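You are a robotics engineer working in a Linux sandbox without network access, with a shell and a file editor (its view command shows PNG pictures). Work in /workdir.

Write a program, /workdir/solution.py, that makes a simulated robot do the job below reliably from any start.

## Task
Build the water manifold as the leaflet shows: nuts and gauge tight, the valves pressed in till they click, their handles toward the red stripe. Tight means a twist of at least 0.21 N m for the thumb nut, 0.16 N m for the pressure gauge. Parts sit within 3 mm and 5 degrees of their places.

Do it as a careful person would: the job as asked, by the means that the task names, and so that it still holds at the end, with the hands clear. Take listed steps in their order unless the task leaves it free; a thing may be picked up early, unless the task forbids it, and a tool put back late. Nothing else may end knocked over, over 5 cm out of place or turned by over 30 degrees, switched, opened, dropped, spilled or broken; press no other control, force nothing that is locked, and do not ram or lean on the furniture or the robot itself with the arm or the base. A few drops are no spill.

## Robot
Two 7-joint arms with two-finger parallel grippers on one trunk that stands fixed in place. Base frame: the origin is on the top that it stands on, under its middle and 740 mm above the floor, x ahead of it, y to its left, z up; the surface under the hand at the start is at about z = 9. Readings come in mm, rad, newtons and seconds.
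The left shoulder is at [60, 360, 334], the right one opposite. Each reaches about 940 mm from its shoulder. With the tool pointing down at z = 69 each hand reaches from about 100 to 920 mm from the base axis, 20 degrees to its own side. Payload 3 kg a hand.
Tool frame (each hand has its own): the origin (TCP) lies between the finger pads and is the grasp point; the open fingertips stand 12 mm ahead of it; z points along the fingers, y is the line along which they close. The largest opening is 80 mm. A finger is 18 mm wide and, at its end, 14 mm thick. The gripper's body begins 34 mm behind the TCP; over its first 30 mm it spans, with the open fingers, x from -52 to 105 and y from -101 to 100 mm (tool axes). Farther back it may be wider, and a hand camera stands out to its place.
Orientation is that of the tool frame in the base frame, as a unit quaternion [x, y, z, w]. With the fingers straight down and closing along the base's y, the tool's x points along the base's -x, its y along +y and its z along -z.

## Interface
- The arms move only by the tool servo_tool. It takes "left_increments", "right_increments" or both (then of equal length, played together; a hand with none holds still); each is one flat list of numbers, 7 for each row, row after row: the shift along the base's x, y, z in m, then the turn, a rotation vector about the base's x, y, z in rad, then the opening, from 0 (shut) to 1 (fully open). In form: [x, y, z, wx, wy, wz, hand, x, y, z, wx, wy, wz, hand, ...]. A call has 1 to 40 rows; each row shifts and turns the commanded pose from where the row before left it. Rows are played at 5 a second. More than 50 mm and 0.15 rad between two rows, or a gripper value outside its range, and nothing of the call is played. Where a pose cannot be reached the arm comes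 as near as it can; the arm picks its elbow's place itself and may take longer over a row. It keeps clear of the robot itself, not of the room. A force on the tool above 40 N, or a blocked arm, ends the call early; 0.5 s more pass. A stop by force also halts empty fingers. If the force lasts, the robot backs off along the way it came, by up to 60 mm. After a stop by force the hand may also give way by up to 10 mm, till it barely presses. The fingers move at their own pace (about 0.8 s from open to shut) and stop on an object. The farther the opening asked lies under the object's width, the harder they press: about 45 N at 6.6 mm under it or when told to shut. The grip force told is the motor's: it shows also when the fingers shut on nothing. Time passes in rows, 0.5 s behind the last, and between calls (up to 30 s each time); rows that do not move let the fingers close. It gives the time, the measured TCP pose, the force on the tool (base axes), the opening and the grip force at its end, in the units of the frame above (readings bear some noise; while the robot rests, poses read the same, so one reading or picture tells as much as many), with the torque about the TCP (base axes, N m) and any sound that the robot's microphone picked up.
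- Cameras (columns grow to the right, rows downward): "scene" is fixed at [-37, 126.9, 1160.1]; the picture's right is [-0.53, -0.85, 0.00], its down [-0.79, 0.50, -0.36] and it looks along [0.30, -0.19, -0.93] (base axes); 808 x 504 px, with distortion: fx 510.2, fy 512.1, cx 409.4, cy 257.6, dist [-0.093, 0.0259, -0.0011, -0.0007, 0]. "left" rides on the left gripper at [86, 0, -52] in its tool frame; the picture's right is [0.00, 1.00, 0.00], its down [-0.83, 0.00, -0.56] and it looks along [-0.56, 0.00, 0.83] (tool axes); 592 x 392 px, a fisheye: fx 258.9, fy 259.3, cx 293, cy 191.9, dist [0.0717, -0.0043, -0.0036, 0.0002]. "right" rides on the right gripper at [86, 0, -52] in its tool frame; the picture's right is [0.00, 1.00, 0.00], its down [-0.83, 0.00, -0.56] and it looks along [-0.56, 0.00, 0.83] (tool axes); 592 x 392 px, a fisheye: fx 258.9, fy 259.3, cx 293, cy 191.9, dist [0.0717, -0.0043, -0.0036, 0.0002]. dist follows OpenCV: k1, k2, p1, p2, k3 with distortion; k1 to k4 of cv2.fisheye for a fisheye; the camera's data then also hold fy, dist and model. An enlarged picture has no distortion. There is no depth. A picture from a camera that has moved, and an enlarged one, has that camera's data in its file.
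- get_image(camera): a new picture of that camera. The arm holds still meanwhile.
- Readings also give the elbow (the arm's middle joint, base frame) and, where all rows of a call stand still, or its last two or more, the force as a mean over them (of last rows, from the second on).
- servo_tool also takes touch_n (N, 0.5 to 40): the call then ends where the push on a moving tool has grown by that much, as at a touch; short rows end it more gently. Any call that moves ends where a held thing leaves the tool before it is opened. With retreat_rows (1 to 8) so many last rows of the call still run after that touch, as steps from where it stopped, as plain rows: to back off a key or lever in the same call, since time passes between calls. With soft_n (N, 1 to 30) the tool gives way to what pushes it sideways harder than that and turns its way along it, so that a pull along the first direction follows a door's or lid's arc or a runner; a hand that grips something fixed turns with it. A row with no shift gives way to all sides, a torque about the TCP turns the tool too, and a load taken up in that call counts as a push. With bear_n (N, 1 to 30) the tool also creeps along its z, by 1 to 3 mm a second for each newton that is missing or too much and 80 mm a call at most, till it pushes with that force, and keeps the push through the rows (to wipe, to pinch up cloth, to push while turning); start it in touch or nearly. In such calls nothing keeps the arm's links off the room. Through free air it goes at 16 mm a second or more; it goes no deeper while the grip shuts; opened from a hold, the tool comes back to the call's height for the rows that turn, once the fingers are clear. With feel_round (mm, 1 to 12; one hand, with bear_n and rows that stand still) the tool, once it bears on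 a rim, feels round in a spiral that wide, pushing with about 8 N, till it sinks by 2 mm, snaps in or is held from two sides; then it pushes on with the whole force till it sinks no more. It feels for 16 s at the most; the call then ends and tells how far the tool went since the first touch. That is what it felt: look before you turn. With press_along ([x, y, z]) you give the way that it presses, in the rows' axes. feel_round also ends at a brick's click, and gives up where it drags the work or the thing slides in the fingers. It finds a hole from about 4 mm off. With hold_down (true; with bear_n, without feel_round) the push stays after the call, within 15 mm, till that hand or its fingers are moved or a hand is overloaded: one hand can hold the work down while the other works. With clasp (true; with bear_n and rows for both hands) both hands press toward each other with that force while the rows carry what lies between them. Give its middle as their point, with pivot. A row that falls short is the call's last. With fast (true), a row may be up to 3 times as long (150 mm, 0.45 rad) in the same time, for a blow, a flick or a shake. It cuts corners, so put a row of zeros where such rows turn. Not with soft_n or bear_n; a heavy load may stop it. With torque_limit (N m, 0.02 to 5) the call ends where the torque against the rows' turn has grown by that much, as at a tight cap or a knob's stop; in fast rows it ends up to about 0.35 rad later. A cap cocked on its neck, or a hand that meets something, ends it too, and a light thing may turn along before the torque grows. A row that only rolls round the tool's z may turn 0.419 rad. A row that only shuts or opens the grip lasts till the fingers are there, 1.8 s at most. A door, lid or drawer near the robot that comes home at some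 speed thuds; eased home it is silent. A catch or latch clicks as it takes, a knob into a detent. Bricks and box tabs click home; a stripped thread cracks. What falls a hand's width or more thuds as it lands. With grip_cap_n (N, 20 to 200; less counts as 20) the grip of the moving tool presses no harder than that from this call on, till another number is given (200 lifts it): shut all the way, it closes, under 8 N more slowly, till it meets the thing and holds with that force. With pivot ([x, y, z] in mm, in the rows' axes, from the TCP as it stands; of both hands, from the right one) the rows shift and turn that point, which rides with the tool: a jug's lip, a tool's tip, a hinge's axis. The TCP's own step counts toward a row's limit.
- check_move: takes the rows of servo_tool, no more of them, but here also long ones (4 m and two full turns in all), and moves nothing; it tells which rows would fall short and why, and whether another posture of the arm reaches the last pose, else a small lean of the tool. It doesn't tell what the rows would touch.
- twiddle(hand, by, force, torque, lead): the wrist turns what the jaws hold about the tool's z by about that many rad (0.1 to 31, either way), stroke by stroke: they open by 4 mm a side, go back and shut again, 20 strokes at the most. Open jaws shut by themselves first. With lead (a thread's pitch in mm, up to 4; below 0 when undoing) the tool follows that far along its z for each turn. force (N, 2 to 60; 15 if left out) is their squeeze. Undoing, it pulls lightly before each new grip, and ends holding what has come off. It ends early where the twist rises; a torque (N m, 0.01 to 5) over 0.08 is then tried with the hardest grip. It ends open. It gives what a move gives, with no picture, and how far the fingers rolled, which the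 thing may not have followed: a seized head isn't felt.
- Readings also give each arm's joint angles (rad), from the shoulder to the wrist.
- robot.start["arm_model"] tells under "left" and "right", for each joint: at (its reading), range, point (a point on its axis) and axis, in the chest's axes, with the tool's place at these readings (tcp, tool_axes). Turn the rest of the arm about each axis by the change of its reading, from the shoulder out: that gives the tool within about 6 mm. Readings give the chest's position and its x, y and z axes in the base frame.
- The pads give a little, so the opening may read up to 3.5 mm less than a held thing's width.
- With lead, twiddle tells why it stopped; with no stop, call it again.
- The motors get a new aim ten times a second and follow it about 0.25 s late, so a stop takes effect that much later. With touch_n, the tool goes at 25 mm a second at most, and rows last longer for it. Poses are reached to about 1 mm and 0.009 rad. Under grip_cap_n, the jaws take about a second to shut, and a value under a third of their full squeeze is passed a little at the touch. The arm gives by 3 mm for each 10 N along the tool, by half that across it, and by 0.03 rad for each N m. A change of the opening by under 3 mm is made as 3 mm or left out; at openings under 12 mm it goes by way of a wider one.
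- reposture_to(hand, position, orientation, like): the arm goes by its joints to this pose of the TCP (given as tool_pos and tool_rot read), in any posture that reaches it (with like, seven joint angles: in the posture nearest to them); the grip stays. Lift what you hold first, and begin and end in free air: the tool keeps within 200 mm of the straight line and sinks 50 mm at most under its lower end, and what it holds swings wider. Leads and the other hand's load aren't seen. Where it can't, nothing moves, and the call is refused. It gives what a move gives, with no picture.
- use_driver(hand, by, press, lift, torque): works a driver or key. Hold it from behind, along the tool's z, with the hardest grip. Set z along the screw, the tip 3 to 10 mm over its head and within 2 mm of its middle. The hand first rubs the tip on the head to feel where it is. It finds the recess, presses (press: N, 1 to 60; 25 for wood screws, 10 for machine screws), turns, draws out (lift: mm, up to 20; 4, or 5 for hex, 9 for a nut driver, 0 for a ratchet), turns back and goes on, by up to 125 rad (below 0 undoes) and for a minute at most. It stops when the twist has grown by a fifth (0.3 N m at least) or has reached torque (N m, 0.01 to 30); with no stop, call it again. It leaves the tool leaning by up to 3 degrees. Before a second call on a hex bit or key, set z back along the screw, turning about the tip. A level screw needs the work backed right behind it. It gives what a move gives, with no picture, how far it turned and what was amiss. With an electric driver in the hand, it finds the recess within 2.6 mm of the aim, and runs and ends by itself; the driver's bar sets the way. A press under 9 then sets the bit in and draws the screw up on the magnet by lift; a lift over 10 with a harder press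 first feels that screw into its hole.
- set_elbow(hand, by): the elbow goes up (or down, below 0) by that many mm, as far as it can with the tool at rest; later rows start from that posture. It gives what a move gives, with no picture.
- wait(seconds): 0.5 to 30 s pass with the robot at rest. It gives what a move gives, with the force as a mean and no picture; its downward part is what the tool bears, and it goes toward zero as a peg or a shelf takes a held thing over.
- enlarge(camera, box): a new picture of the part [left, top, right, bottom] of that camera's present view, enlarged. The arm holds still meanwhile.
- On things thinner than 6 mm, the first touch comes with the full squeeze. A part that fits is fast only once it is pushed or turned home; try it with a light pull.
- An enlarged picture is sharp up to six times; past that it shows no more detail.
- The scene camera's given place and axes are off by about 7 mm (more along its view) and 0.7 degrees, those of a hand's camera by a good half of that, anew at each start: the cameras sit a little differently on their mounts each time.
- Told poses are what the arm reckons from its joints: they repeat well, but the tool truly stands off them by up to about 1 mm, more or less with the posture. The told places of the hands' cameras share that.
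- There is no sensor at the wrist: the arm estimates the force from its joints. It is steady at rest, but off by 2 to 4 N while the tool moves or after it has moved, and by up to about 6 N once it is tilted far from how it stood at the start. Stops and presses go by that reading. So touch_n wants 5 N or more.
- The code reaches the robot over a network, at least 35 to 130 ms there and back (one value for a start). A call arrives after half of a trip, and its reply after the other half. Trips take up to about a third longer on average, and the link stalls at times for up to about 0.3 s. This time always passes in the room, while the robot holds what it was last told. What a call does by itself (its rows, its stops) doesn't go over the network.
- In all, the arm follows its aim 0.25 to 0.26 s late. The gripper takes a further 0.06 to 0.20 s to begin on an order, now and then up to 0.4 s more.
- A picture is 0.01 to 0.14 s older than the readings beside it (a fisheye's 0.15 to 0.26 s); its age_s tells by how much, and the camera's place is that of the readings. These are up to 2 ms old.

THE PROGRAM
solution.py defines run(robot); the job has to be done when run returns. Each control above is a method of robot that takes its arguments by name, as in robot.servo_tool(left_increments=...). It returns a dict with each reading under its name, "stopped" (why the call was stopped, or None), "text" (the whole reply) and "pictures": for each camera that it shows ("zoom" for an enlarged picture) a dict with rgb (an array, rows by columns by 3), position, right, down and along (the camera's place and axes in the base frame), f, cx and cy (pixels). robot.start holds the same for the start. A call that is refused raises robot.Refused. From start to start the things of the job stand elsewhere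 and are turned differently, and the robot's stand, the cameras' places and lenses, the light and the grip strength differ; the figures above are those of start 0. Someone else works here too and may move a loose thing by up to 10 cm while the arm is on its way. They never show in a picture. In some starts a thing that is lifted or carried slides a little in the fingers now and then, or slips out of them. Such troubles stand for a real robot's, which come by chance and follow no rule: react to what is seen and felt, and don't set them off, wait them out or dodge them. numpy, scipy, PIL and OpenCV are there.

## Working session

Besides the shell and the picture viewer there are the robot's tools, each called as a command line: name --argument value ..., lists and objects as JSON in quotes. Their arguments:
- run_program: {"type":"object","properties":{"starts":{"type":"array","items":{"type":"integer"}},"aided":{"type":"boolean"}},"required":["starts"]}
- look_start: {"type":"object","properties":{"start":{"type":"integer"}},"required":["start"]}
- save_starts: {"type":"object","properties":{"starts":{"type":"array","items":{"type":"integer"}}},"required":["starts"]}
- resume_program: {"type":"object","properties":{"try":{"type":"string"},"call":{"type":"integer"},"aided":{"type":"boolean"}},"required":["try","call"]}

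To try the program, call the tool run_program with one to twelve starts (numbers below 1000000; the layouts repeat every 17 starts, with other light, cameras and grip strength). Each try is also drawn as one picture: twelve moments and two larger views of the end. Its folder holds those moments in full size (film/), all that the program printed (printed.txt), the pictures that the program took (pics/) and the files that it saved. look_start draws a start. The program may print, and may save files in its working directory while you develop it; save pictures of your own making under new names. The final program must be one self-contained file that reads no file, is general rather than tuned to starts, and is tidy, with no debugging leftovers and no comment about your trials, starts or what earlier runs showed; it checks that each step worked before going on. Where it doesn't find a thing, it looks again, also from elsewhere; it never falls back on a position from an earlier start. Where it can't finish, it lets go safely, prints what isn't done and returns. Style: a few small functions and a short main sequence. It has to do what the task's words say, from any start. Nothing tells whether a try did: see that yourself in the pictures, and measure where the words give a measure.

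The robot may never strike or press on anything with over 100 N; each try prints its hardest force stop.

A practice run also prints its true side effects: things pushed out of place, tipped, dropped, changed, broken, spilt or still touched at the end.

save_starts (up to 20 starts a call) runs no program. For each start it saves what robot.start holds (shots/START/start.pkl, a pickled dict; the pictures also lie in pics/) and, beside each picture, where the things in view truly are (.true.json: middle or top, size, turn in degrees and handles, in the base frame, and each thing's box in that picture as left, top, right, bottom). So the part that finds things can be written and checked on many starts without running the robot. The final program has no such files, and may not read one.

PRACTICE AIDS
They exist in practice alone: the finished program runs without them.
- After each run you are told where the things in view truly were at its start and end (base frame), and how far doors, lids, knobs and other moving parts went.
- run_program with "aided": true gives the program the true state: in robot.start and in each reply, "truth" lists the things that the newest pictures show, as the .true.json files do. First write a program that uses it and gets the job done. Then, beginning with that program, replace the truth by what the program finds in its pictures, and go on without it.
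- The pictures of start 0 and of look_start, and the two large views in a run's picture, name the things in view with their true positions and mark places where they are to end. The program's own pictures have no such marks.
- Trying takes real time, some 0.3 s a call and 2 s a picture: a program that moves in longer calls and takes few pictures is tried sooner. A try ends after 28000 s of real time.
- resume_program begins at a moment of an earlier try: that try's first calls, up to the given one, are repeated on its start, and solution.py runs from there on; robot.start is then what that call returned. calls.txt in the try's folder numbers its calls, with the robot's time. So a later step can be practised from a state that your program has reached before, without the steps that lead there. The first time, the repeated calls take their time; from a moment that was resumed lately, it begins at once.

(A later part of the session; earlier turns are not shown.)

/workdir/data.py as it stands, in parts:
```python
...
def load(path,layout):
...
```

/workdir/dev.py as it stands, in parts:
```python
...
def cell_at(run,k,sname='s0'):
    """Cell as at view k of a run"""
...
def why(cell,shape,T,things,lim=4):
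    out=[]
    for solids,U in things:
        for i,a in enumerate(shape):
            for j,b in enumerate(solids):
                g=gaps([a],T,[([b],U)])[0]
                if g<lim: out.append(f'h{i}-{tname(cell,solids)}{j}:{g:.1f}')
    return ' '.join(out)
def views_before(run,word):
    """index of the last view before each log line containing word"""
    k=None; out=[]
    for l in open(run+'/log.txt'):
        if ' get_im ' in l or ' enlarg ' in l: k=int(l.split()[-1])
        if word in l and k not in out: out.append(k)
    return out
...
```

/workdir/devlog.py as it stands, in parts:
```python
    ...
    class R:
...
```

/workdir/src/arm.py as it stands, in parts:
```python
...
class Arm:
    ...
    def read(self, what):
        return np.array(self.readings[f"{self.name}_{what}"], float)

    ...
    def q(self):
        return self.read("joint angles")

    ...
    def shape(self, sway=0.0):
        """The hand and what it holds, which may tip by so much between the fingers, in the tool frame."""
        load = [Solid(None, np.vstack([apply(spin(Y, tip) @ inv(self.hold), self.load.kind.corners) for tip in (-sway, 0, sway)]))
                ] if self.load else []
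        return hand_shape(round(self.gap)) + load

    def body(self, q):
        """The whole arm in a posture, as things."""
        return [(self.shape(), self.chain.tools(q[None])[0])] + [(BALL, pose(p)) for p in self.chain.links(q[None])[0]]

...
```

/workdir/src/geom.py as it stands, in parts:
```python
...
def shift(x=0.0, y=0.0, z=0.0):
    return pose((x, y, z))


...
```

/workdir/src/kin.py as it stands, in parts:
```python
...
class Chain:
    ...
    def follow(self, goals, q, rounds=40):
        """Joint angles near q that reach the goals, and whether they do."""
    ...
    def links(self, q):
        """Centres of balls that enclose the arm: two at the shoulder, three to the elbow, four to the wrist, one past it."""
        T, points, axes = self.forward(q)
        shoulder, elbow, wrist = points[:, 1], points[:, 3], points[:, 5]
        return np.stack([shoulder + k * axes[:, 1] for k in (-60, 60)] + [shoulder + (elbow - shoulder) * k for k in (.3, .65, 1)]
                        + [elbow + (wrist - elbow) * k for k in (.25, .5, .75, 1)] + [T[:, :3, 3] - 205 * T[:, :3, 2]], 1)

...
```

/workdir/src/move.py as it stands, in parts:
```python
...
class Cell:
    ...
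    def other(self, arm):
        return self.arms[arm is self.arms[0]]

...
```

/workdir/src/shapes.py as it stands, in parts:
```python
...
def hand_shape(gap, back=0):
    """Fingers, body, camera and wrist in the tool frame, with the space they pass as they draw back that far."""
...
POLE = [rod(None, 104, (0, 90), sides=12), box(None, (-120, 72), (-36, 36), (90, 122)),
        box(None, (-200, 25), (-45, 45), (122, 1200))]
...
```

```bash
cd /workdir && for s in 0 1 2 3 6 7 8 9 11 12 13 14; do echo "== $s"; grep -h "last look" runs/022_start$s/log.txt | cut -c1-150; done | head -150
```

```text
== 0
  # last look [-0.89  0.02  0.  ] [-0.   -0.   -0.13] q 0.96 ERR [-1.   0.3 -0.4] tilt 0/0
  # last look [-0.01  0.34  0.  ] [ 0.   -0.   -0.08] q 0.94 ERR [-0.1  0.5 -0.6] tilt 0/0
  # last look [0.49 0.25 0.  ] [-0.   -0.    0.02] q 0.98 ERR [ 0.1 -0.3 -0.5] tilt 0/0
  # last look [ 0.28 -0.74  0.  ] [-0.   -0.    0.05] q 0.95 ERR [ 0.1 -0.7 -0.6] tilt 0/0
  # last look [0.08 0.33 0.  ] [-0.   -0.   -2.97] q 0.90 ERR [ 0.2  0.  -0.9] tilt 0/0
  # last look [0.62 0.72 0.  ] [ 0.   -0.    1.07] q 0.95 ERR [ 0.7  0.2 -0.9] tilt 0/0
  # last look [-0.02  0.34 -0.  ] [ 0.  -0.  -1.5] q 0.95 ERR [-0.3  0.4 -0.6] tilt 0/0
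  # last look [ 1.52 -1.65 -0.  ] [ 0.    0.   11.28] q 0.52 ERR [ 1.2 -1.4 -0.1] tilt 0/0
  # last look [0.11 0.97 0.01] [ 0.   -0.    0.41] q 0.73 ERR [0.  0.4 0.3] tilt 90/91
  # last look [-0.01 -0.34  0.  ] [ 0.   -0.    0.24] q 0.91 ERR [-0.1 -0.6  0.2] tilt 90/91
  # last look [ 0.33 -0.03  0.  ] [0.   0.   0.22] q 0.86 ERR [ 0.3 -0.2  0.3] tilt 90/91
  # last look [-0.42  0.41  0.  ] [-0.   -0.   -0.13] q 0.88 ERR [0.1 0.8 0.2] tilt 90/91
  # last look [-0.1  -0.48  0.  ] [ 0.   -0.   -0.05] q 0.86 ERR [-0.7 -0.8  0.3] tilt 90/91
  # last look [-0.12  0.49  0.  ] [-0.   -0.   -0.86] q 0.95 ERR [0.3 0.7 0.1] tilt 90/91
  # last look [-0.45  0.51  0.  ] [0.   0.   0.63] q 0.87 ERR [0.2 0.4 0.2] tilt 90/91
  # last look [0.21 0.55 0.  ] [-0.    0.   -0.26] q 0.96 ERR [0.3 0.8 0.2] tilt 90/91
  # last look [-0.84  0.25  0.01] [ 0.    0.   -1.02] q 0.89 ERR [-0.2  0.2  0.2] tilt 90/91
== 1
  # last look [-0.17  0.07  0.  ] [-0.    0.    0.04] q 0.90 ERR [ 0.5  0.2 -0.4] tilt 0/0
  # last look [-0.45  0.21  0.  ] [-0.    0.    0.08] q 0.95 ERR [ 0.   1.1 -0.5] tilt 0/0
  # last look [-0.42 -0.25  0.  ] [-0.    0.    0.06] q 0.98 ERR [-0.6 -0.3 -0.5] tilt 0/0
  # last look [-0.26  0.26  0.  ] [ 0.    0.   -0.09] q 0.87 ERR [-0.2  1.4 -0.5] tilt 0/0
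  # last look [-0.26 -0.53  0.  ] [ 0.    0.   -0.11] q 0.96 ERR [ 0.3  0.4 -0.7] tilt 0/0
== 2
  # last look [-0.64 -0.13  0.  ] [ 0.   -0.    0.13] q 0.94 ERR [-0.3 -0.1 -0.4] tilt 0/0
  # last look [-0.28  0.07  0.  ] [-0.    0.    0.13] q 0.95 ERR [-0.5  0.4 -0.7] tilt 0/0
  # last look [ 0.06  0.31 -0.  ] [ 0.   -0.   -0.09] q 0.99 ERR [ 0.2  0.9 -0.5] tilt 0/0
  # last look [ 0.61 -0.19  0.  ] [-0.   -0.   -0.02] q 0.99 ERR [ 0.1  0.8 -0.5] tilt 0/0
  # last look [ 0.29  0.38 -0.  ] [0.  0.  1.9] q 0.92 ERR [ 0.7  0.8 -0.6] tilt 0/0
  # last look [ 0.33 -0.14 -0.  ] [ 0.  -0.   0.6] q 0.91 ERR [ 1.1 -0.4 -0.7] tilt 0/0
  # last look [ 1.35 -1.68  0.  ] [ 0.   -0.    3.98] q 1.00 ERR [ 1.6 -0.4 -0.1] tilt 0/0
  # last look [0.32 0.14 0.  ] [0.   0.   0.09] q 0.87 ERR [ 1.  -0.2  0.3] tilt 90/91
  # last look [0.46 0.25 0.  ] [ 0.    0.   -0.42] q 0.88 ERR [0.7 0.  0.3] tilt 90/91
  # last look [-0.01 -0.19 -0.  ] [ 0.   -0.    0.17] q 0.84 ERR [-0.4 -0.8  0.3] tilt 90/91
  # last look [ 0.45 -0.18  0.  ] [0.   0.   0.02] q 0.93 ERR [ 0.5 -0.2  0.3] tilt 90/91
  # last look [-0.5  -0.04 -0.  ] [ 0.  -0.   0.6] q 0.86 ERR [-0.2 -0.1  0.2] tilt 90/91
  # last look [-0.15  0.28  0.  ] [ 0.  0. -1.] q 0.74 ERR [ 0.8 -0.  -0.1] tilt 90/91
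== 3
  # last look [ 0.22 -0.    0.01] [ 0.    0.   -0.04] q 0.82 ERR [ 0.1  0.7 -0.3] tilt 0/0
  # last look [ 1.33  0.8  -0.  ] [ 0.    0.   -0.41] q 0.13 ERR [ 1.4  0.6 -0.8] tilt 0/0
  # last look [-0.5   0.29  0.  ] [-0.    0.    0.18] q 0.85 ERR [-0.4  0.3 -0.5] tilt 0/0
== 6
  # last look [0.46 0.63 0.  ] [-0.    0.    0.04] q 0.90 ERR [ 1.3  0.1 -0.3] tilt 0/0
  # last look [0.43 0.34 0.  ] [-0.    0.    0.05] q 0.84 ERR [ 1.2 -0.1 -1.1] tilt 0/0
  # last look [0.01 0.9  0.01] [ 0.   -0.    0.03] q 0.95 ERR [ 0.8  1.4 -0.6] tilt 0/0
  # last look [ 0.61 -0.33  0.  ] [-0.   -0.    0.01] q 0.94 ERR [ 0.6  0.3 -0.5] tilt 0/0
  # last look [-0.05  0.36 -0.  ] [-0.   -0.    1.77] q 0.88 ERR [ 0.1 -0.1 -0.7] tilt 0/0
  # last look [-0.48  0.75  0.  ] [-0.    0.    0.95] q 0.90 ERR [-0.6  0.1 -0.7] tilt 0/0
  # last look [-0.47  1.04 -0.  ] [ -0.    -0.   -12.71] q 0.64 ERR [-1.7  0.4 -0.3] tilt 0/0
  # last look [0.29 1.52 0.  ] [-0.    0.   -0.47] q 0.86 ERR [0.5 2.  0.2] tilt 90/91
  # last look [0.57 0.12 0.  ] [0.   0.   0.31] q 0.87 ERR [ 1.5 -0.4  0.3] tilt 90/91
  # last look [ 0.63 -0.15  0.  ] [0.   0.   0.15] q 0.87 ERR [ 0.6 -0.3  0.3] tilt 90/91
  # last look [-0.04 -0.11  0.  ] [-0.    0.   -0.52] q 0.85 ERR [0.4 0.2 0.2] tilt 90/91
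  # last look [-0.5  -0.66  0.01] [-0.    0.   -0.05] q 0.78 ERR [ 0.  -0.1  0.2] tilt 90/91
  # last look [-0.02  0.29  0.  ] [ 0.  -0.   0.3] q 0.87 ERR [-0.5 -0.7  0.3] tilt 90/91
  # last look [-1.1  -0.16  0.01] [ 0.   -0.    1.35] q 0.82 ERR [-0.9 -0.6  0.2] tilt 90/91
== 7
  # last look [0.13 0.37 0.  ] [ 0.   -0.   -0.16] q 0.92 ERR [ 1.6 -0.6 -0.5] tilt 0/0
  # last look [0.23 0.34 0.  ] [ 0.   -0.   -0.15] q 0.92 ERR [ 1.8 -0.2 -0.9] tilt 0/0
  # last look [0.13 0.53 0.  ] [ 0.   -0.    0.02] q 0.97 ERR [-0.   0.7 -0.7] tilt 0/0
  # last look [-0.07 -0.83 -0.  ] [ 0.   -0.    0.06] q 0.97 ERR [ 0.9 -0.6 -0.6] tilt 0/0
  # last look [0.21 0.31 0.  ] [-0.    0.   -2.43] q 0.96 ERR [-0.  -0.2 -0.7] tilt 0/0
  # last look [-0.   0.4 -0. ] [-0.    0.    4.24] q 0.83 ERR [-0.2 -0.1 -0.7] tilt 0/0
  # last look [-0.07 -0.86  0.  ] [-0.   -0.   -7.72] q 0.70 ERR [ 0.6 -0.5 -0. ] tilt 0/0
  # last look [-0.37 -0.2  -0.  ] [-0.    0.   -0.47] q 0.84 ERR [ 0.6 -1.   0.3] tilt 90/91
  # last look [0.65 0.35 0.  ] [ 0.    0.   -0.11] q 0.84 ERR [ 0.8 -0.2  0.2] tilt 90/91
  # last look [0.23 0.26 0.  ] [-0.   -0.    0.66] q 0.89 ERR [ 0.1 -0.8  0.2] tilt 90/91
  # last look [-1.21  0.64  0.  ] [-0.    0.   -0.61] q 0.87 ERR [0.8 0.  0.2] tilt 90/91
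  # last look [-0.76  0.22  0.  ] [ 0.   -0.    0.79] q 0.91 ERR [ 0.8 -0.2  0.2] tilt 90/91
  # last look [ 1.17 -1.39 -0.  ] [0.   0.   0.14] q 0.82 ERR [ 1.  -1.5  0.1] tilt 90/91
== 8
  # last look [0.07 0.31 0.  ] [ 0.   -0.   -0.01] q 0.93 ERR [ 0.3  0.1 -0.6] tilt 0/0
  # last look [ 0.3  -0.07  0.  ] [-0.    0.   -0.07] q 0.91 ERR [ 0.3  0.3 -0.8] tilt 0/0
  # last look [ 0.98  0.17 -0.01] [ 0. -0.  0.] q 0.98 ERR [ 0.2 -0.2 -0.6] tilt 0/0
  # last look [ 0.43  0.12 -0.  ] [-0.    0.   -0.01] q 1.00 ERR [-0.1  0.4 -0.6] tilt 0/0
  # last look [-0.3   0.79 -0.  ] [-0.  0.  2.] q 0.94 ERR [-0.9  0.2 -1. ] tilt 0/0
  # last look [-0.33  1.    0.  ] [ 0.   -0.   -1.21] q 0.83 ERR [-0.9  0.8 -1. ] tilt 0/0
  # last look [-0.25  0.18 -0.  ] [ 0.   -0.    2.98] q 0.95 ERR [ 0.4  0.1 -0.6] tilt 0/0
  # last look [ 1.57 -0.46  0.  ] [-0.    0.    0.12] q 0.83 ERR [ 1.2  0.1 -0.1] tilt 180/180
  # last look [0.99 0.26 0.  ] [ 0.   -0.    6.13] q 0.98 ERR [-0.6 -0.5 -0.3] tilt 0/0
  # last look [ 0.1   0.13 -0.  ] [-0.   -0.   -0.02] q 0.92 ERR [-0.7  0.7  0.3] tilt 90/91
  # last look [-0.25  0.24 -0.  ] [-0.    0.   -0.06] q 0.86 ERR [ 0.1 -0.1  0.4] tilt 90/91
  # last look [ 0.11  0.14 -0.  ] [0.   0.   0.29] q 0.90 ERR [-0.3  0.3  0.3] tilt 90/91
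  # last look [ 0.38 -0.79  0.  ] [ 0.    0.   -0.02] q 0.89 ERR [-0.   0.   0.2] tilt 90/91
  # last look [-0.46  0.85 -0.  ] [ 0.    0.   -0.75] q 0.89 ERR [-0.2  0.5  0.3] tilt 90/91
  # last look [ 0.26 -0.    0.  ] [-0.    0.   -0.29] q 0.86 ERR [0.  0.3 0.3] tilt 90/91
== 9
  # last look [0.53 0.33 0.  ] [-0.    0.   -0.01] q 0.95 ERR [ 0.6 -0.4 -0.5] tilt 0/0
  # last look [ 0.64 -0.24  0.  ] [ 0.   -0.   -0.03] q 0.96 ERR [ 0.1 -0.  -0.8] tilt 0/0
  # last look [0.74 0.89 0.  ] [0.   0.   0.12] q 0.97 ERR [-0.6  0.9 -0.9] tilt 0/0
  # last look [0.61 0.97 0.  ] [0.   0.   0.21] q 0.96 ERR [-0.1  1.1 -0.7] tilt 0/0
  # last look [ 0.21  0.22 -0.  ] [-0.    0.    0.03] q 0.97 ERR [-0.2 -0.1 -0.4] tilt 0/0
  # last look [-0.19 -0.32  0.  ] [ 0.   -0.    0.31] q 0.81 ERR [-0.6 -0.9 -0.8] tilt 0/0
  # last look [-0.03 -0.37  0.  ] [0.   0.   1.13] q 0.82 ERR [-0.4 -0.5 -0.7] tilt 0/0
  # last look [-0.18 -0.29 -0.  ] [-0.    0.   -2.98] q 0.88 ERR [-0.6 -0.3 -0.6] tilt 0/0
  # last look [-0.3  -0.17  0.  ] [-0.   -0.   -2.57] q 0.93 ERR [-1.  -0.7 -0.6] tilt 0/0
== 11
  # last look [0.23 0.92 0.  ] [ 0.   -0.   -0.07] q 0.94 ERR [-0.3  0.  -0.4] tilt 0/0
  # last look [ 2.5   1.47 -0.  ] [-0.   -0.   -1.67] q 0.14 ERR [ 2.2  1.9 -0.9] tilt 0/0
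  # last look [0.81 0.03 0.  ] [-0.    0.    0.07] q 0.91 ERR [ 0.4 -0.5 -0.7] tilt 0/0
  # last look [0.14 0.14 0.  ] [0.   0.   0.13] q 0.85 ERR [ 0.1 -0.2 -0.7] tilt 0/0
  # last look [0.1  0.19 0.  ] [-0.   0.   0.1] q 0.90 ERR [ 0.3  0.  -1. ] tilt 0/0
== 12
  # last look [0.24 0.3  0.  ] [0.   0.   0.04] q 0.94 ERR [-0.2  0.1 -0.7] tilt 0/0
  # last look [ 0.42  0.25 -0.  ] [-0.    0.   -0.09] q 0.83 ERR [-1.2 -0.2 -0.6] tilt 0/0
  # last look [1.24 0.08 0.  ] [-0.    0.    0.05] q 0.90 ERR [-0.1  0.5 -1.1] tilt 0/0
  # last look [ 0.22  0.34 -0.  ] [-0.    0.    0.01] q 0.99 ERR [-0.4 -0.4 -0.7] tilt 0/0
  # last look [ 0.84  0.02 -0.01] [-0.    0.    0.04] q 1.00 ERR [-1.  -0.1 -0.6] tilt 0/0
  # last look [ 0.18  0.71 -0.  ] [ 0.   -0.   -3.39] q 0.93 ERR [-0.3  0.6 -0.9] tilt 0/0
  # last look [ 0.14  0.51 -0.  ] [ 0.    0.   -6.64] q 0.93 ERR [ 0.3  1.5 -0.9] tilt 0/0
  # last look [-0.13  0.16 -0.  ] [-0.   -0.   -0.21] q 0.88 ERR [-0.1  0.6 -0.5] tilt 0/0
  # last look [ 0.54 -0.17  0.  ] [0.   0.   0.05] q 0.82 ERR [ 0.7  0.6 -0.2] tilt 180/180
== 13
  # last look [0.88 0.26 0.  ] [-0.    0.    0.02] q 0.89 ERR [ 1.7  0.5 -0.4] tilt 0/0
  # last look [0.02 0.4  0.  ] [-0.    0.   -0.04] q 0.88 ERR [ 0.2 -0.  -0.2] tilt 0/0
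  # last look [0.03 0.63 0.01] [ 0.   -0.    0.03] q 0.87 ERR [ 0.3  0.9 -0.5] tilt 0/0
  # last look [0.05 0.55 0.01] [ 0.   -0.    0.02] q 0.89 ERR [ 0.4  1.1 -0.7] tilt 0/0
  # last look [0.24 0.14 0.01] [ 0.   -0.   -0.01] q 0.87 ERR [ 0.6  0.1 -0.6] tilt 0/0
  # last look [0.29 0.4  0.01] [ 0.   -0.    0.01] q 0.99 ERR [ 0.8  0.7 -0.3] tilt 0/0
  # last look [ 0.15  0.48 -0.  ] [-0.   -0.   -1.83] q 0.88 ERR [ 0.7 -0.4 -0.4] tilt 0/0
  # last look [-0.11 -0.61  0.  ] [-0.    0.   -1.51] q 0.86 ERR [ 0.4 -1.2 -0.6] tilt 0/0
  # last look [ 0.4   0.15 -0.  ] [-0.  -0.   3.1] q 0.86 ERR [-0.5  0.2 -0.2] tilt 0/0
  # last look [-0.05 -1.99  0.01] [-0.   -0.    0.21] q 0.78 ERR [ 0.3 -2.7  0.2] tilt 90/91
  # last look [0.01 0.6  0.01] [ 0.    0.   -0.25] q 0.64 ERR [ 0.1 -0.4  0.3] tilt 90/91
  # last look [ 0.31 -1.91  0.01] [ 0.   -0.   -0.88] q 0.82 ERR [ 0.5 -1.9  0.2] tilt 18/17
  # last look [-0.   -1.7   0.01] [-0.    0.    0.26] q 0.79 ERR [ 0.1 -2.   0.1] tilt 90/91
  # last look [-0.34  0.11  0.  ] [ 0.  -0.  -0.2] q 0.85 ERR [-0.3 -0.3  0.3] tilt 90/91
  # last look [-0.53  1.02  0.  ] [-0.    0.   -0.48] q 0.88 ERR [-0.1  1.3  0.3] tilt 90/91
  # last look [1.52 0.3  0.01] [ 0.   -0.   -0.49] q 0.95 ERR [ 1.5 -0.6  0.2] tilt 90/91
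  # last look [-0.87  0.4   0.  ] [ 0.   -0.   -0.01] q 0.85 ERR [-1.1  0.2  0.2] tilt 90/91
  # last look [-0.09  0.09  0.  ] [ 0.   -0.    0.02] q 0.94 ERR [-0.1 -0.8  0.3] tilt 90/91
== 14
  # last look [-0.76  0.17  0.  ] [ 0.   -0.    0.07] q 0.91 ERR [-0.2 -0.4 -0.4] tilt 0/0
  # last look [0.01 0.95 0.  ] [-0.    0.   -0.33] q 0.87 ERR [ 0.4  0.4 -0.7] tilt 0/0
  # last look [-0.28 -0.25 -0.  ] [-0.  -0.   0.2] q 1.00 ERR [-0.2 -0.3 -0.5] tilt 0/0
  # last look [-0.27  0.05  0.  ] [-0.   -0.   -0.09] q 0.95 ERR [ 0.   0.4 -0.8] tilt 0/0
  # last look [-0.64  1.22 -0.  ] [-0.    0.    2.89] q 0.85 ERR [-0.8  0.2 -0.8] tilt 0/0
  # last look [-0.77  0.01 -0.  ] [-0.    0.    2.23] q 0.86 ERR [-0.7  0.4 -0.9] tilt 0/0
  # last look [ 1.15  0.32 -0.  ] [-0.   -0.    0.24] q 0.89 ERR [ 0.8  0.3 -0.6] tilt 0/0
  # last look [2.24 1.65 0.  ] [-0.    0.   -0.59] q 0.72 ERR [ 3.2  0.9 -0.1] tilt 180/180
  # last look [ 3.82 -3.81 -0.  ] [ 0.   -0.   -7.04] q 0.75 ERR [ 2.7 -1.6  0.7] tilt 45/45
  # last look [3.89 2.34 0.  ] [-0.   -0.   10.01] q 0.28 ERR [ 6.   2.7 -6.1] tilt 45/90
  # last look [ 1.27 -1.35  0.  ] [-0.   0.   4.2] q 0.46 ERR [ 1.5  0.5 -2. ] tilt 89/90
  # last look [ 0.94  0.35 -0.  ] [-0.   -0.    0.39] q 0.90 ERR [1.1 0.4 0.2] tilt 90/91
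  # last look [0.33 0.31 0.  ] [ 0.   -0.    0.13] q 0.86 ERR [ 0.9 -0.6  0.3] tilt 90/91
  # last look [-0.15  1.05  0.  ] [-0.    0.   -0.07] q 0.87 ERR [-0.1  0.3  0.1] tilt 90/91
  # last look [-1.13  0.09 -0.  ] [-0.    0.   -0.25] q 0.80 ERR [-1.  -0.3  0.2] tilt 90/91
  # last look [0.96 0.69 0.  ] [ 0.    0.   -0.22] q 0.90 ERR [0.6 0.4 0.1] tilt 90/91
  # last look [-0.68  0.81 -0.  ] [-0.    0.   -0.35] q 0.88 ERR [0.1 0.5 0.2] tilt 90/91
```

```bash
cd /workdir && for s in 0 1 2 3 6 7 8 9 11 12 13 14; do echo "== $s"; grep -h -B2 "TROUBLE" runs/022_start$s/log.txt | grep -v "^--" | sed 's/  */ /g' | grep -v "REFUSED\|get_im\|enlarg" | cut -c1-170 | head -12; done
```

```text
== 0
269 627s/1079 R repost [ 569.2 -119. 233.1] F [ 2. 1.5 -1.8] gap 31.1 
 # TROUBLE reposture_to was refused: it found no way there; nothing moved
270 628s/1081 R servo_ d=[0. 0. 0.] [ 568.8 -119. 232.7] F [ 1.9 1.4 -1.6] gap 31.1 
 # TROUBLE reposture_to was refused: it found no way there; nothing moved
652 1579s/2739 L servo_ {'touch_n': 15} d=[ 0. 0. 15.] [ 192.4 -202. 35.7] F [-1. -0.8 -1.5] gap 14.5 
653 1582s/2742 L servo_ {'touch_n': 20} d=[-10.09 3.8 49.8 ] [ 184.4 -198.2 81.1] F [ 0.2 -2.6 -0.9] gap 0.0 stopped in row 7 (left hand): the held thing left the tool; t
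 # TROUBLE the red valve has slipped out
681 1665s/2869 L servo_ {'touch_n': 8} d=[ -8.88 -24.59 -46.47] [ 216.8 -323.2 65.7] F [-1.8 -1.2 0.8] gap 47.6 
682 1666s/2870 L servo_ {'touch_n': 15} d=[1.8 3.2 5. ] [ 219. -320.1 69.5] F [-2.1 -2.1 -1.3] gap 47.6 
 # TROUBLE the red valve was not where the fingers went
768 1836s/3128 L servo_ {'touch_n': 8} d=[ -9.75 -23.66 -43.61] [ 217.6 -324.1 63. ] F [-2.4 -1.1 0.3] gap 47.1 
769 1837s/3129 L servo_ {'touch_n': 15} d=[1. 3.4 8.4] [ 217.8 -321.5 71.3] F [-2.7 -1.1 -0.1] gap 47.1 
== 1
141 281s/663 L servo_ {'touch_n': 8} d=[ -5.86 -19.98 3.4 ] [388.1 -1. 242. ] F [2. 3.4 0.4] gap 42.0 stopped in row 5 (left hand): the force on the tool changed by as mu
142 284s/666 L servo_ {'touch_n': 15} d=[12.4 48. -8.5] [400.5 48.2 232.3] F [1.3 2.8 0.3] gap 42.0 
 # TROUBLE the red bar was not where the fingers went
188 396s/963 L repost [464.6 436.3 259.2] F [ 0.8 2.6 -1.9] gap 30.0 
 # TROUBLE reposture_to was refused: it found no way there; nothing moved
220 474s/1093 R repost [481.5 -30.8 192.2] F [ 0. 0.3 -1.1] gap 30.0 
 # TROUBLE reposture_to was refused: it found no way there; nothing moved
221 476s/1096 R servo_ d=[0. 0. 0.] [481.4 -30.7 192. ] F [ 0.1 0.4 -1.3] gap 30.0 
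 # TROUBLE reposture_to was refused: it found no way there; nothing moved
241 540s/1195 L servo_ {'bear_n': 7, 'press_along': [0, 0, -1]} d=[-37.59 -13.68 0. ] [ 250.8 -248. 58. ] F [3.8 0.6 7.2] gap 0.0 
242 542s/1197 L servo_ d=[ 0. 0. 60.] [ 249.1 -246.9 115.2] F [1. 0. 0.4] gap 0.0 
 # TROUBLE the red bar lay in a tight spot
== 2
143 281s/665 R servo_ d=[0. 0. 0.] [ 452.3 -290.9 398.1] F [ 1.4 -0.7 0.8] gap 42.1 
 # TROUBLE no way was found
154 320s/775 R servo_ {'touch_n': 8} d=[ 0.88 19.89 -3.29] [441. 87.3 213.3] F [ 0. -1.3 2.2] gap 42.1 stopped in row 5 (right hand): the force on the tool changed by as 
155 322s/780 R servo_ {'touch_n': 15} d=[ -2.5 -47.9 10.1] [437.7 39.3 223.1] F [ 0.1 -1.1 3. ] gap 42.1 
 # TROUBLE the red bar was not where the fingers went
== 3
 # last look [ 1.33 0.8 -0. ] [ 0. 0. -0.41] q 0.13 ERR [ 1.4 0.6 -0.8] tilt 0/0
 # TROUBLE the red bar has been moved
 # search red bar [364.65 413.48 22.35] [0. 0. 1.] score 1.57 ERR [ 0.6 0.5 -0.6] tilt 0/0
 # search strap [477.02 553.53 8.42] [-0. 0. 1.] score 1.47 ERR [ 0. 0.5 -0.6] tilt 0/0
 # TROUBLE the red bar has been moved
128 259s/514 R servo_ {'bear_n': 7, 'press_along': [0, 0, -1]} d=[ 30.64 -25.71 0. ] [381.8 380.6 60.9] F [-1.1 0. 6.7] gap 0.0 
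129 261s/516 R servo_ d=[ 0. 0. 60.] [381.6 379.4 116.5] F [ 1.3 0. -0.6] gap 0.0 
 # TROUBLE the red bar lay in a tight spot
153 310s/592 R repost [ 405.8 -160.1 398.1] F [-0.6 1.3 1.1] gap 0.0 
 # TROUBLE reposture_to was refused: it found no way there; nothing moved
 # TROUBLE reposture_to was refused: it found no way there; nothing moved
155 338s/705 L servo_ d=[0. 0. 0.] [374.9 397.4 119.8] F [-1.8 -0.4 -2. ] gap 30.1 
== 6
344 998s/1658 L servo_ d=[0. 0. 0.] [187.6 73.1 20.1] F [ 2.8 -2. 0.6] gap 27.4 
345 1001s/1661 L servo_ {'touch_n': 15} d=[ -8.7 -15.1 57.5] [177.8 57.6 77.4] F [ 1.5 -1.7 -2. ] gap 27.4 
 # TROUBLE the blue valve was not where the fingers went
670 1565s/2597 L repost [453.9 289.8 397.8] F [-0.3 -0.1 0.8] gap 48.0 
 # TROUBLE reposture_to was refused: it found no way there; nothing moved
== 7
== 8
263 630s/1089 R repost [ 714.4 -591.4 347.1] F [-1.1 0. -0.5] gap 30.6 
 # TROUBLE reposture_to was refused: it found no way there; nothing moved
264 631s/1091 R servo_ d=[0. 0. 0.] [ 714.5 -591. 346.9] F [-1. 0.1 -0.5] gap 30.6 
 # TROUBLE reposture_to was refused: it found no way there; nothing moved
 # slid? [ 3.92 0.1 -0.23] [-0. 1.96 0. ] q 0.48 ERR [ 2.1 -1. 1.2] tilt 89/88
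 # TROUBLE reposture_to was refused: it found no way there; nothing moved
359 956s/1551 R servo_ d=[0. 0. 0.] [ 446.9 -133.1 187.4] F [ 2.7 -1.5 2.8] gap 50.0 
 # TROUBLE reposture_to was refused: it found no way there; nothing moved
== 9
 # hold red bar [ 0.11 -0.05 -0.33] [ 0.01 0.2 -0.11] q 0.91 ERR [ 0.6 -0.2 -0.1] tilt 0/0
 # TROUBLE reposture_to was refused: it found no way there; nothing moved
115 224s/494 L servo_ d=[0. 0. 0.] [238.5 681.2 118.9] F [-1.7 0.4 -1.1] gap 29.9 
 # TROUBLE reposture_to was refused: it found no way there; nothing moved
143 293s/643 L repost [312.5 267.9 497.9] F [-0.5 -0.4 0.8] gap 42.1 
 # TROUBLE reposture_to was refused: it found no way there; nothing moved
270 508s/996 L repost [530.3 164.8 107.5] F [-0.8 1.2 0.8] gap 31.0 
 # TROUBLE reposture_to was refused: it found no way there; nothing moved
271 510s/997 L servo_ d=[0. 0. 0.] [530.3 164.7 107.6] F [-0.8 1.3 0.9] gap 31.0 
 # TROUBLE reposture_to was refused: it found no way there; nothing moved
 # hold nut [ 0.07 -0.13 0.24] [-0. 0.04 -0. ] q 0.94 ERR [ 0.1 -0.9 -0.3] tilt 0/0
 # TROUBLE reposture_to was refused: it found no way there; nothing moved
== 11
 # last look [ 2.5 1.47 -0. ] [-0. -0. -1.67] q 0.14 ERR [ 2.2 1.9 -0.9] tilt 0/0
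 # TROUBLE the red bar has been moved
 # search red bar [267.11 566.6 22.64] [0. 0. 1.] score 1.67 ERR [-0.9 -0.4 -0.4] tilt 0/0
 # search strap [174.88 693.39 8.41] [-0. 0. 1.] score 1.72 ERR [-0.1 0.4 -0.6] tilt 0/0
 # TROUBLE the red bar has been moved
121 254s/531 L servo_ {'bear_n': 7, 'press_along': [0, 0, -1]} d=[30.64 25.71 0. ] [313.1 598.6 60. ] F [-1.3 -2. 7.8] gap 0.0 
122 256s/534 L servo_ d=[ 0. 0. 60.] [312.9 598.4 117.9] F [ 0.4 -1.2 -0.5] gap 0.0 
 # TROUBLE the red bar lay in a tight spot
 # hold red bar [-0. 0. -0.] [-0. -0. -0.] q 0.00 ERR [ 0.7 -0.2 -1. ] tilt 0/0
 # slid? [-6.36 0.1 1.38] [ 0. -17.31 0.02] q 0.44 ERR [ 1. 0. -5.5] tilt 17/0
 # TROUBLE the left arm has no free way
162 373s/910 L repost [467.9 681.3 316.1] F [ 1.3 -2.3 -4.1] gap 29.7 
== 12
 # slid? [-5.11 -0.09 -3.65] [-0. -3.76 -0.03] q 0.57 ERR [1.4 0. 3.6] tilt 4/0
 # TROUBLE reposture_to was refused: it found no way there; nothing moved
110 221s/531 L servo_ d=[0. 0. 0.] [483.8 659.3 119.1] F [-0.7 0. -3.1] gap 30.1 
 # TROUBLE reposture_to was refused: it found no way there; nothing moved
 # hold nut [ 0.08 -0.16 0.28] [0. 0.03 0. ] q 0.92 ERR [-0.2 1. -0.3] tilt 0/0
 # TROUBLE reposture_to was refused: it found no way there; nothing moved
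256 498s/986 L repost [543. 127.1 153.7] F [-0.4 -1.1 -1.2] gap 30.8 
 # TROUBLE reposture_to was refused: it found no way there; nothing moved
286 555s/1055 L repost [554.4 237.1 116.8] F [-1.4 -0.2 -2.5] gap 30.8 
 # TROUBLE reposture_to was refused: it found no way there; nothing moved
 # search gauge [259.09 37.74 20.96] [-0. -0. -1.] score 1.16 ERR [-0.9 0.7 -0. ] tilt 180/180
 # TROUBLE no gauge was to be seen
== 13
162 321s/657 R repost [ 366. -103.3 398.1] F [ 1.1 -0.5 0.3] gap 79.9 
 # TROUBLE reposture_to was refused: it found no way there; nothing moved
163 323s/661 L servo_ d=[0. 0. 0.] [309.6 566.5 88.8] F [ 0.8 -0.3 0.3] gap 23.4 
 # TROUBLE reposture_to was refused: it found no way there; nothing moved
 # hold strap [-0.12 -0.05 -0.4 ] [-0. 0.03 -0.02] q 0.80 ERR [0.1 1.3 0.4] tilt 0/0
 # TROUBLE reposture_to was refused: it found no way there; nothing moved
186 366s/731 L servo_ d=[0. 0. 0.] [555.1 571.2 89.3] F [ 0. 0.5 -0.6] gap 23.4 
 # TROUBLE reposture_to was refused: it found no way there; nothing moved
415 1173s/2012 L servo_ d=[0. 0. 0.] [ 171.3 -214.9 15.3] F [2.2 1. 0.3] gap 26.6 
416 1176s/2015 L servo_ {'touch_n': 15} d=[ 0.1 2.6 61.1] [ 171.6 -212.3 77.5] F [ 3.2 1.2 -0.2] gap 26.6 
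 # TROUBLE the blue valve was not where the fingers went
533 1409s/2415 L servo_ d=[0. 0. 0.] [ 171.6 -215.2 20.5] F [ 0.8 -0.7 0.8] gap 26.6 
== 14
270 654s/1113 R repost [ 625.6 -221.2 198.4] F [-0.8 2.9 1. ] gap 31.1 
 # TROUBLE reposture_to was refused: it found no way there; nothing moved
271 656s/1116 R servo_ d=[0. 0. 0.] [ 625.4 -222.3 198.3] F [-1.1 3.1 1.9] gap 31.1 
 # TROUBLE reposture_to was refused: it found no way there; nothing moved
366 981s/1622 L servo_ {'touch_n': 8} d=[ 2.04 -19.68 -3.33] [425. 78.3 156.7] F [0.4 3.1 1. ] gap 62.4 stopped in row 5 (left hand): the force on the tool changed by as 
367 984s/1626 L servo_ {'touch_n': 15} d=[-8.2 48.3 9.1] [416.9 125.5 166.2] F [-0.6 0.6 2. ] gap 62.4 
 # TROUBLE the gauge was not where the fingers went
378 1004s/1663 L servo_ {'touch_n': 8} d=[ -1.86 -19.28 -3.22] [469.9 156.1 203.6] F [ 1.7 2.4 -0.3] gap 62.3 stopped in row 4 (left hand): the force on the tool changed 
379 1006s/1667 L servo_ {'touch_n': 15} d=[ 2.5 48.1 8.1] [471.3 204. 212.1] F [0.3 1.7 1.6] gap 62.4 
 # TROUBLE the gauge was not where the fingers went
 # sits gauge [-1.11 1.48 0.3 ] [0.09 0.01 0.28] q 0.14 ERR [ 4.2 5.1 -13.4] tilt 1/8
 # TROUBLE the gauge does not sit in its place
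```

```bash
cd /workdir && export OMP_NUM_THREADS=1 OPENBLAS_NUM_THREADS=1 && grep -n "^67[5-9] \|^68[0-3] \|^76[5-9] " runs/022_start0/log.txt | sed 's/  */ /g' | cut -c1-330; cat > /tmp/a.py <<'E'
from pdata import *
run='runs/022_start0'
for k in views_before(run,'was not where'):
    cell=cell_at(run,k); L,R=cell.arms
    print(k,L.T[:3,3],L.T[:3,2],L.q,R.q)
    for z in (0,20,40,60):
        T=L.T@shift(z=z); q,ok=L.chain.follow(T[None],L.q[None],8)
        print(z,ok,q[0],why(cell,L.shape(),T,[R.foot]+R.body(R.q)+[(POLE,np.eye(4))],45), np.linalg.norm(L.chain.links(q)[0][:,None]-R.chain.links(R.q[None])[0],axis=2).min())
E
python3 /tmp/a.py 2>&1 | tail -20 || true; cp /tmp/a.py a_.py; python3 a_.py
```

```text
780:675 1657s/2861 R repost [ 183.3 -146. 622. ] F [ 1.4 2.2 -0.2] gap 26.2 
781:676 1660s/2864 L repost [ 507.2 -340.3 269.7] F [-2.8 -2.3 0.4] gap 47.6 
782:677 1662s/2866 L repost [ 218.4 -319.8 70.5] F [-3. -1.8 -0.8] gap 47.6 
783:679 1663s/2867 L enlarg {'box': [244, 107, 335, 256]} [ 218.6 -320. 70.7] F [-2.9 -1.7 -0.8] gap 47.6 134
785:680 1665s/2868 L servo_ {'touch_n': 8} d=[ -7. -18.68 -34.34] [ 216.6 -323.3 65.5] F [-1.8 -1.2 0.8] gap 47.6 
786:681 1665s/2869 L servo_ {'touch_n': 8} d=[ -8.88 -24.59 -46.47] [ 216.8 -323.2 65.7] F [-1.8 -1.2 0.8] gap 47.6 
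787:682 1666s/2870 L servo_ {'touch_n': 15} d=[1.8 3.2 5. ] [ 219. -320.1 69.5] F [-2.1 -2.1 -1.3] gap 47.6 
789:683 1668s/2871 L repost [ 257. -172.3 160.4] F [-2. -1.7 -0.1] gap 47.6 
883:766 1834s/3126 L enlarg {'box': [243, 109, 334, 257]} [ 218.6 -320.7 71.4] F [-2.5 -1.1 0.1] gap 47.1 151
885:767 1835s/3127 L servo_ {'touch_n': 8} d=[ -6.96 -17.88 -34.87] [ 217.5 -324.1 62.8] F [-2.5 -1.1 0.4] gap 47.1 
886:768 1836s/3128 L servo_ {'touch_n': 8} d=[ -9.75 -23.66 -43.61] [ 217.6 -324.1 63. ] F [-2.4 -1.1 0.3] gap 47.1 
887:769 1837s/3129 L servo_ {'touch_n': 15} d=[1. 3.4 8.4] [ 217.8 -321.5 71.3] F [-2.7 -1.1 -0.1] gap 47.1 
134 [ 219.21 -319.9    70.91] [-0.19 -0.46 -0.87] [1.24 0.73 0.13 1.81 0.91 0.28 1.67] [ 1.04 -0.8   0.01  2.    0.    1.94 -1.51]
0 [ True] [1.24 0.73 0.13 1.81 0.91 0.28 1.67] h2-FOOT0:41.6 234.3195324557886
20 [ True] [1.25 0.79 0.13 1.76 0.9  0.26 1.67] h2-FOOT0:29.9 232.60011301015936
40 [ True] [1.26 0.85 0.13 1.71 0.9  0.25 1.68] h0-FOOT0:42.0 h2-FOOT0:18.2 232.86068880010674
60 [ True] [1.27 0.9  0.13 1.65 0.89 0.25 1.68] h0-FOOT0:35.6 h2-FOOT0:7.6 235.10198075253538
151 [ 219.05 -320.63   71.91] [-0.19 -0.46 -0.87] [1.23 0.73 0.14 1.81 0.88 0.28 1.68] [ 1.04 -0.8   0.    2.    0.    1.94 -1.51]
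0 [ True] [1.23 0.73 0.14 1.81 0.88 0.28 1.68] h2-FOOT0:41.9 234.41941108641427
20 [ True] [1.24 0.79 0.15 1.76 0.88 0.26 1.68] h2-FOOT0:30.1 232.66480897499397
40 [ True] [1.25 0.85 0.15 1.71 0.88 0.25 1.68] h0-FOOT0:42.2 h2-FOOT0:18.4 232.87660381914273
60 [ True] [1.26 0.9  0.15 1.65 0.87 0.25 1.69] h0-FOOT0:35.6 h2-FOOT0:7.8 235.05609623628385
134 [ 219.21 -319.9    70.91] [-0.19 -0.46 -0.87] [1.24 0.73 0.13 1.81 0.91 0.28 1.67] [ 1.04 -0.8   0.01  2.    0.    1.94 -1.51]
0 [ True] [1.24 0.73 0.13 1.81 0.91 0.28 1.67] h2-FOOT0:41.6 234.3195324557886
20 [ True] [1.25 0.79 0.13 1.76 0.9  0.26 1.67] h2-FOOT0:29.9 232.60011301015936
40 [ True] [1.26 0.85 0.13 1.71 0.9  0.25 1.68] h0-FOOT0:42.0 h2-FOOT0:18.2 232.86068880010674
60 [ True] [1.27 0.9  0.13 1.65 0.89 0.25 1.68] h0-FOOT0:35.6 h2-FOOT0:7.6 235.10198075253538
151 [ 219.05 -320.63   71.91] [-0.19 -0.46 -0.87] [1.23 0.73 0.14 1.81 0.88 0.28 1.68] [ 1.04 -0.8   0.    2.    0.    1.94 -1.51]
0 [ True] [1.23 0.73 0.14 1.81 0.88 0.28 1.68] h2-FOOT0:41.9 234.41941108641427
20 [ True] [1.24 0.79 0.15 1.76 0.88 0.26 1.68] h2-FOOT0:30.1 232.66480897499397
40 [ True] [1.25 0.85 0.15 1.71 0.88 0.25 1.68] h0-FOOT0:42.2 h2-FOOT0:18.4 232.87660381914273
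60 [ True] [1.26 0.9  0.15 1.65 0.87 0.25 1.69] h0-FOOT0:35.6 h2-FOOT0:7.8 235.05609623628385
```

```bash
cd /workdir && for s in 0 2 6 7 8 13 14; do grep -h -A3 " twiddl " runs/022_start$s/log.txt | grep "twiddl\|# left" | sed 's/  */ /g; s/.*twiddl//' | cut -c1-260 | head -8; done | head -40
```

```text
 {'by': 28.0, 'lead': 1.35, 'torque': 0.33} [339.9 44.8 83.1] F [ 1.8 -1.4 -2.6] gap 48.5 fingers rolled: 16.93 | strokes: 6
 # left [-0.11 -0.05 3.95]
 {'by': 17.75263284985806, 'lead': 1.35, 'torque': 0.33} [339.7 45. 79.1] F [1. 1.7 1.5] gap 48.5 fingers rolled: 15.708 | strokes: 6
 # left [-0.31 0.15 -0.05]
 {'by': 8.0, 'lead': 1.35, 'torque': 0.33} [339.9 45. 77.9] F [ 0.9 -0.8 0.1] gap 49.0 fingers rolled: 3.211 | strokes: 4 | stopped: the twist at the wrist rose to the torque asked for
 # left [-0.11 0.15 -1.25]
 {'by': 28.0, 'lead': 1.35, 'torque': 0.33} [ 340.4 -225.1 83. ] F [-0.8 -0.2 0.1] gap 47.6 fingers rolled: 16.057 | strokes: 6
 # left [ 3.27 -0.3 3.28]
 {'by': 28.0, 'lead': 1.35, 'torque': 0.33} [289.9 95.4 83.7] F [ 1.5 -0.6 1.4] gap 48.1 fingers rolled: 16.581 | strokes: 6
 # left [-0.34 1.5 4.53]
 {'by': 20.365602846234438, 'lead': 1.35, 'torque': 0.33} [290.1 95. 80. ] F [0.4 0.1 1.7] gap 48.6 fingers rolled: 15.708 | strokes: 6
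 # left [-0.14 1.1 0.83]
 {'by': 8.0, 'lead': 1.35, 'torque': 0.33} [289.9 95.1 78.9] F [1.4 0.4 1.5] gap 47.6 fingers rolled: 3.194 | strokes: 4 | stopped: the twist at the wrist rose to the torque asked for
 # left [-0.34 1.2 -0.27]
 {'by': 28.0, 'lead': 1.35, 'torque': 0.33} [ 290.1 -175.2 83.4] F [-0.2 0. -1.3] gap 47.6 fingers rolled: 16.232 | strokes: 6
 # left [ 1.4 -0.5 4.36]
 {'by': 28.0, 'lead': 1.35, 'torque': 0.33} [340.3 244.4 82.7] F [-0.1 0.5 0. ] gap 47.7 fingers rolled: 16.406 | strokes: 6
 # left [-0.28 0.95 3.09]
 {'by': 13.907236969936918, 'lead': 1.35, 'torque': 0.33} [341.1 244.9 79.1] F [ 0.9 0. -1. ] gap 47.7 fingers rolled: 13.91 | strokes: 6
 # left [ 0.52 1.45 -0.51]
 {'by': 8.0, 'lead': 1.35, 'torque': 0.33} [340.4 244. 78.3] F [ 0.6 -0.2 -0.9] gap 47.7 fingers rolled: 4.957 | strokes: 5 | stopped: the twist at the wrist rose to the torque asked for
 # left [-0.18 0.55 -1.31]
 {'by': 28.0, 'lead': 1.35, 'torque': 0.33} [340. -25.4 84.2] F [ 0.4 -1.5 -1.8] gap 48.5 fingers rolled: 16.581 | strokes: 6
 # left [-0.04 1.61 4.81]
 {'by': 28.0, 'lead': 1.35, 'torque': 0.33} [340.5 144.9 83.3] F [ 0.8 0. -0.3] gap 47.7 fingers rolled: 16.581 | strokes: 6
 # left [-1.03 0.44 4.3 ]
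 {'by': 19.35152192683504, 'lead': 1.35, 'torque': 0.33} [340.4 144.9 80.8] F [-1.1 -0.3 -0.9] gap 47.7 fingers rolled: 15.708 | strokes: 6
 # left [-1.13 0.44 1.8 ]
 {'by': 8.10152192683504, 'lead': 1.35, 'torque': 0.33} [340.5 144.5 80.4] F [-0.5 0. -0.9] gap 47.7 fingers rolled: 3.211 | strokes: 4 | stopped: the twist at the wrist rose to the torque asked for
 # left [-1.03 0.04 1.4 ]
 {'by': 28.0, 'lead': 1.35, 'torque': 0.33} [ 340.4 -125.1 81.4] F [-0.4 0. -0.2] gap 48.3 fingers rolled: 15.882 | strokes: 6
 # left [1. 1.49 2.63]
 {'by': 28.0, 'lead': 1.35, 'torque': 0.33} [340. 44.5 83.2] F [-0.2 -0.1 0.8] gap 48.2 fingers rolled: 16.93 | strokes: 6
 # left [-0.22 0.05 3.94]
 {'by': 17.739715339883425, 'lead': 1.35, 'torque': 0.33} [340.1 45.6 79.3] F [1.1 0.3 0.2] gap 48.2 fingers rolled: 15.708 | strokes: 6
 # left [-0.12 1.15 0.04]
 {'by': 8.0, 'lead': 1.35, 'torque': 0.33} [340. 44.7 78. ] F [ 0.6 1.1 -0.5] gap 48.2 fingers rolled: 2.443 | strokes: 3 | stopped: the twist at the wrist rose to the torque asked for
 # left [-0.22 0.25 -1.26]
 {'by': 28.0, 'lead': 1.35, 'torque': 0.33} [ 339.9 -225.1 83.8] F [ 2.6 -0.1 -0.9] gap 48.2 fingers rolled: 16.232 | strokes: 6
 # left [ 2.98 -0.54 5.15]
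```

```bash
cd /workdir && export OMP_NUM_THREADS=1 OPENBLAS_NUM_THREADS=1 && cat > a_.py <<'E'
from pdata import *
for run in sorted(glob.glob('runs/022_start*')+glob.glob('runs/018_start*')):
    if not os.path.exists(run+'/s0.pkl'): continue
    L=open(run+'/log.txt').read().split('\n')
    for k in views_before(run,'last look'):
        try: cell=cell_at(run,k)
        except Exception as e: continue
        d=pickle.load(open(f'{run}/v{k:03d}.pkl','rb')); a=[a for a in cell.arms if a.name==d['h']][0]; o=cell.other(a)
        T=d['tool']@shift(z=60); w1=why(cell,hand_shape(round(d['gap'])),T,[a.foot],45); w2=why(cell,hand_shape(round(d['gap'])),T,[o.foot],45)
        if w1 or w2:
            i=[j for j,l in enumerate(L) if ' enlarg ' in l and l.split()[-1]==str(k)][0]
            print(run[5:],k,a.name,T[:3,3],'own',w1,'other',w2,'FAIL' if any('was not where' in l for l in L[i:i+8]) else 'ok')
E
python3 a_.py
```

```text
018_start0 97 right [ 211.02 -488.04   15.92] own h2-FOOT0:36.4 other  ok
022_start0 96 right [ 210.44 -487.     16.15] own h2-FOOT0:28.2 h2-FOOT2:36.6 other  ok
022_start0 134 left [ 207.36 -347.73   19.  ] own  other h0-FOOT0:35.1 h2-FOOT0:7.2 FAIL
022_start0 151 left [ 207.28 -348.23   19.61] own  other h0-FOOT0:35.5 h2-FOOT0:7.7 FAIL
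022_start7 43 left [132.7  498.98  18.73] own h2-FOOT0:23.7 other  ok
022_start8 35 right [212.05 329.21  17.41] own  other h2-FOOT0:31.8 ok
022_start8 119 right [ 160.05 -446.01   18.05] own h1-FOOT0:18.7 h2-FOOT0:17.1 h2-FOOT1:8.7 h3-FOOT0:38.9 h3-FOOT2:40.9 other  ok
022_start8 144 left [ 230.74 -318.27   20.37] own  other h2-FOOT0:44.9 ok
```

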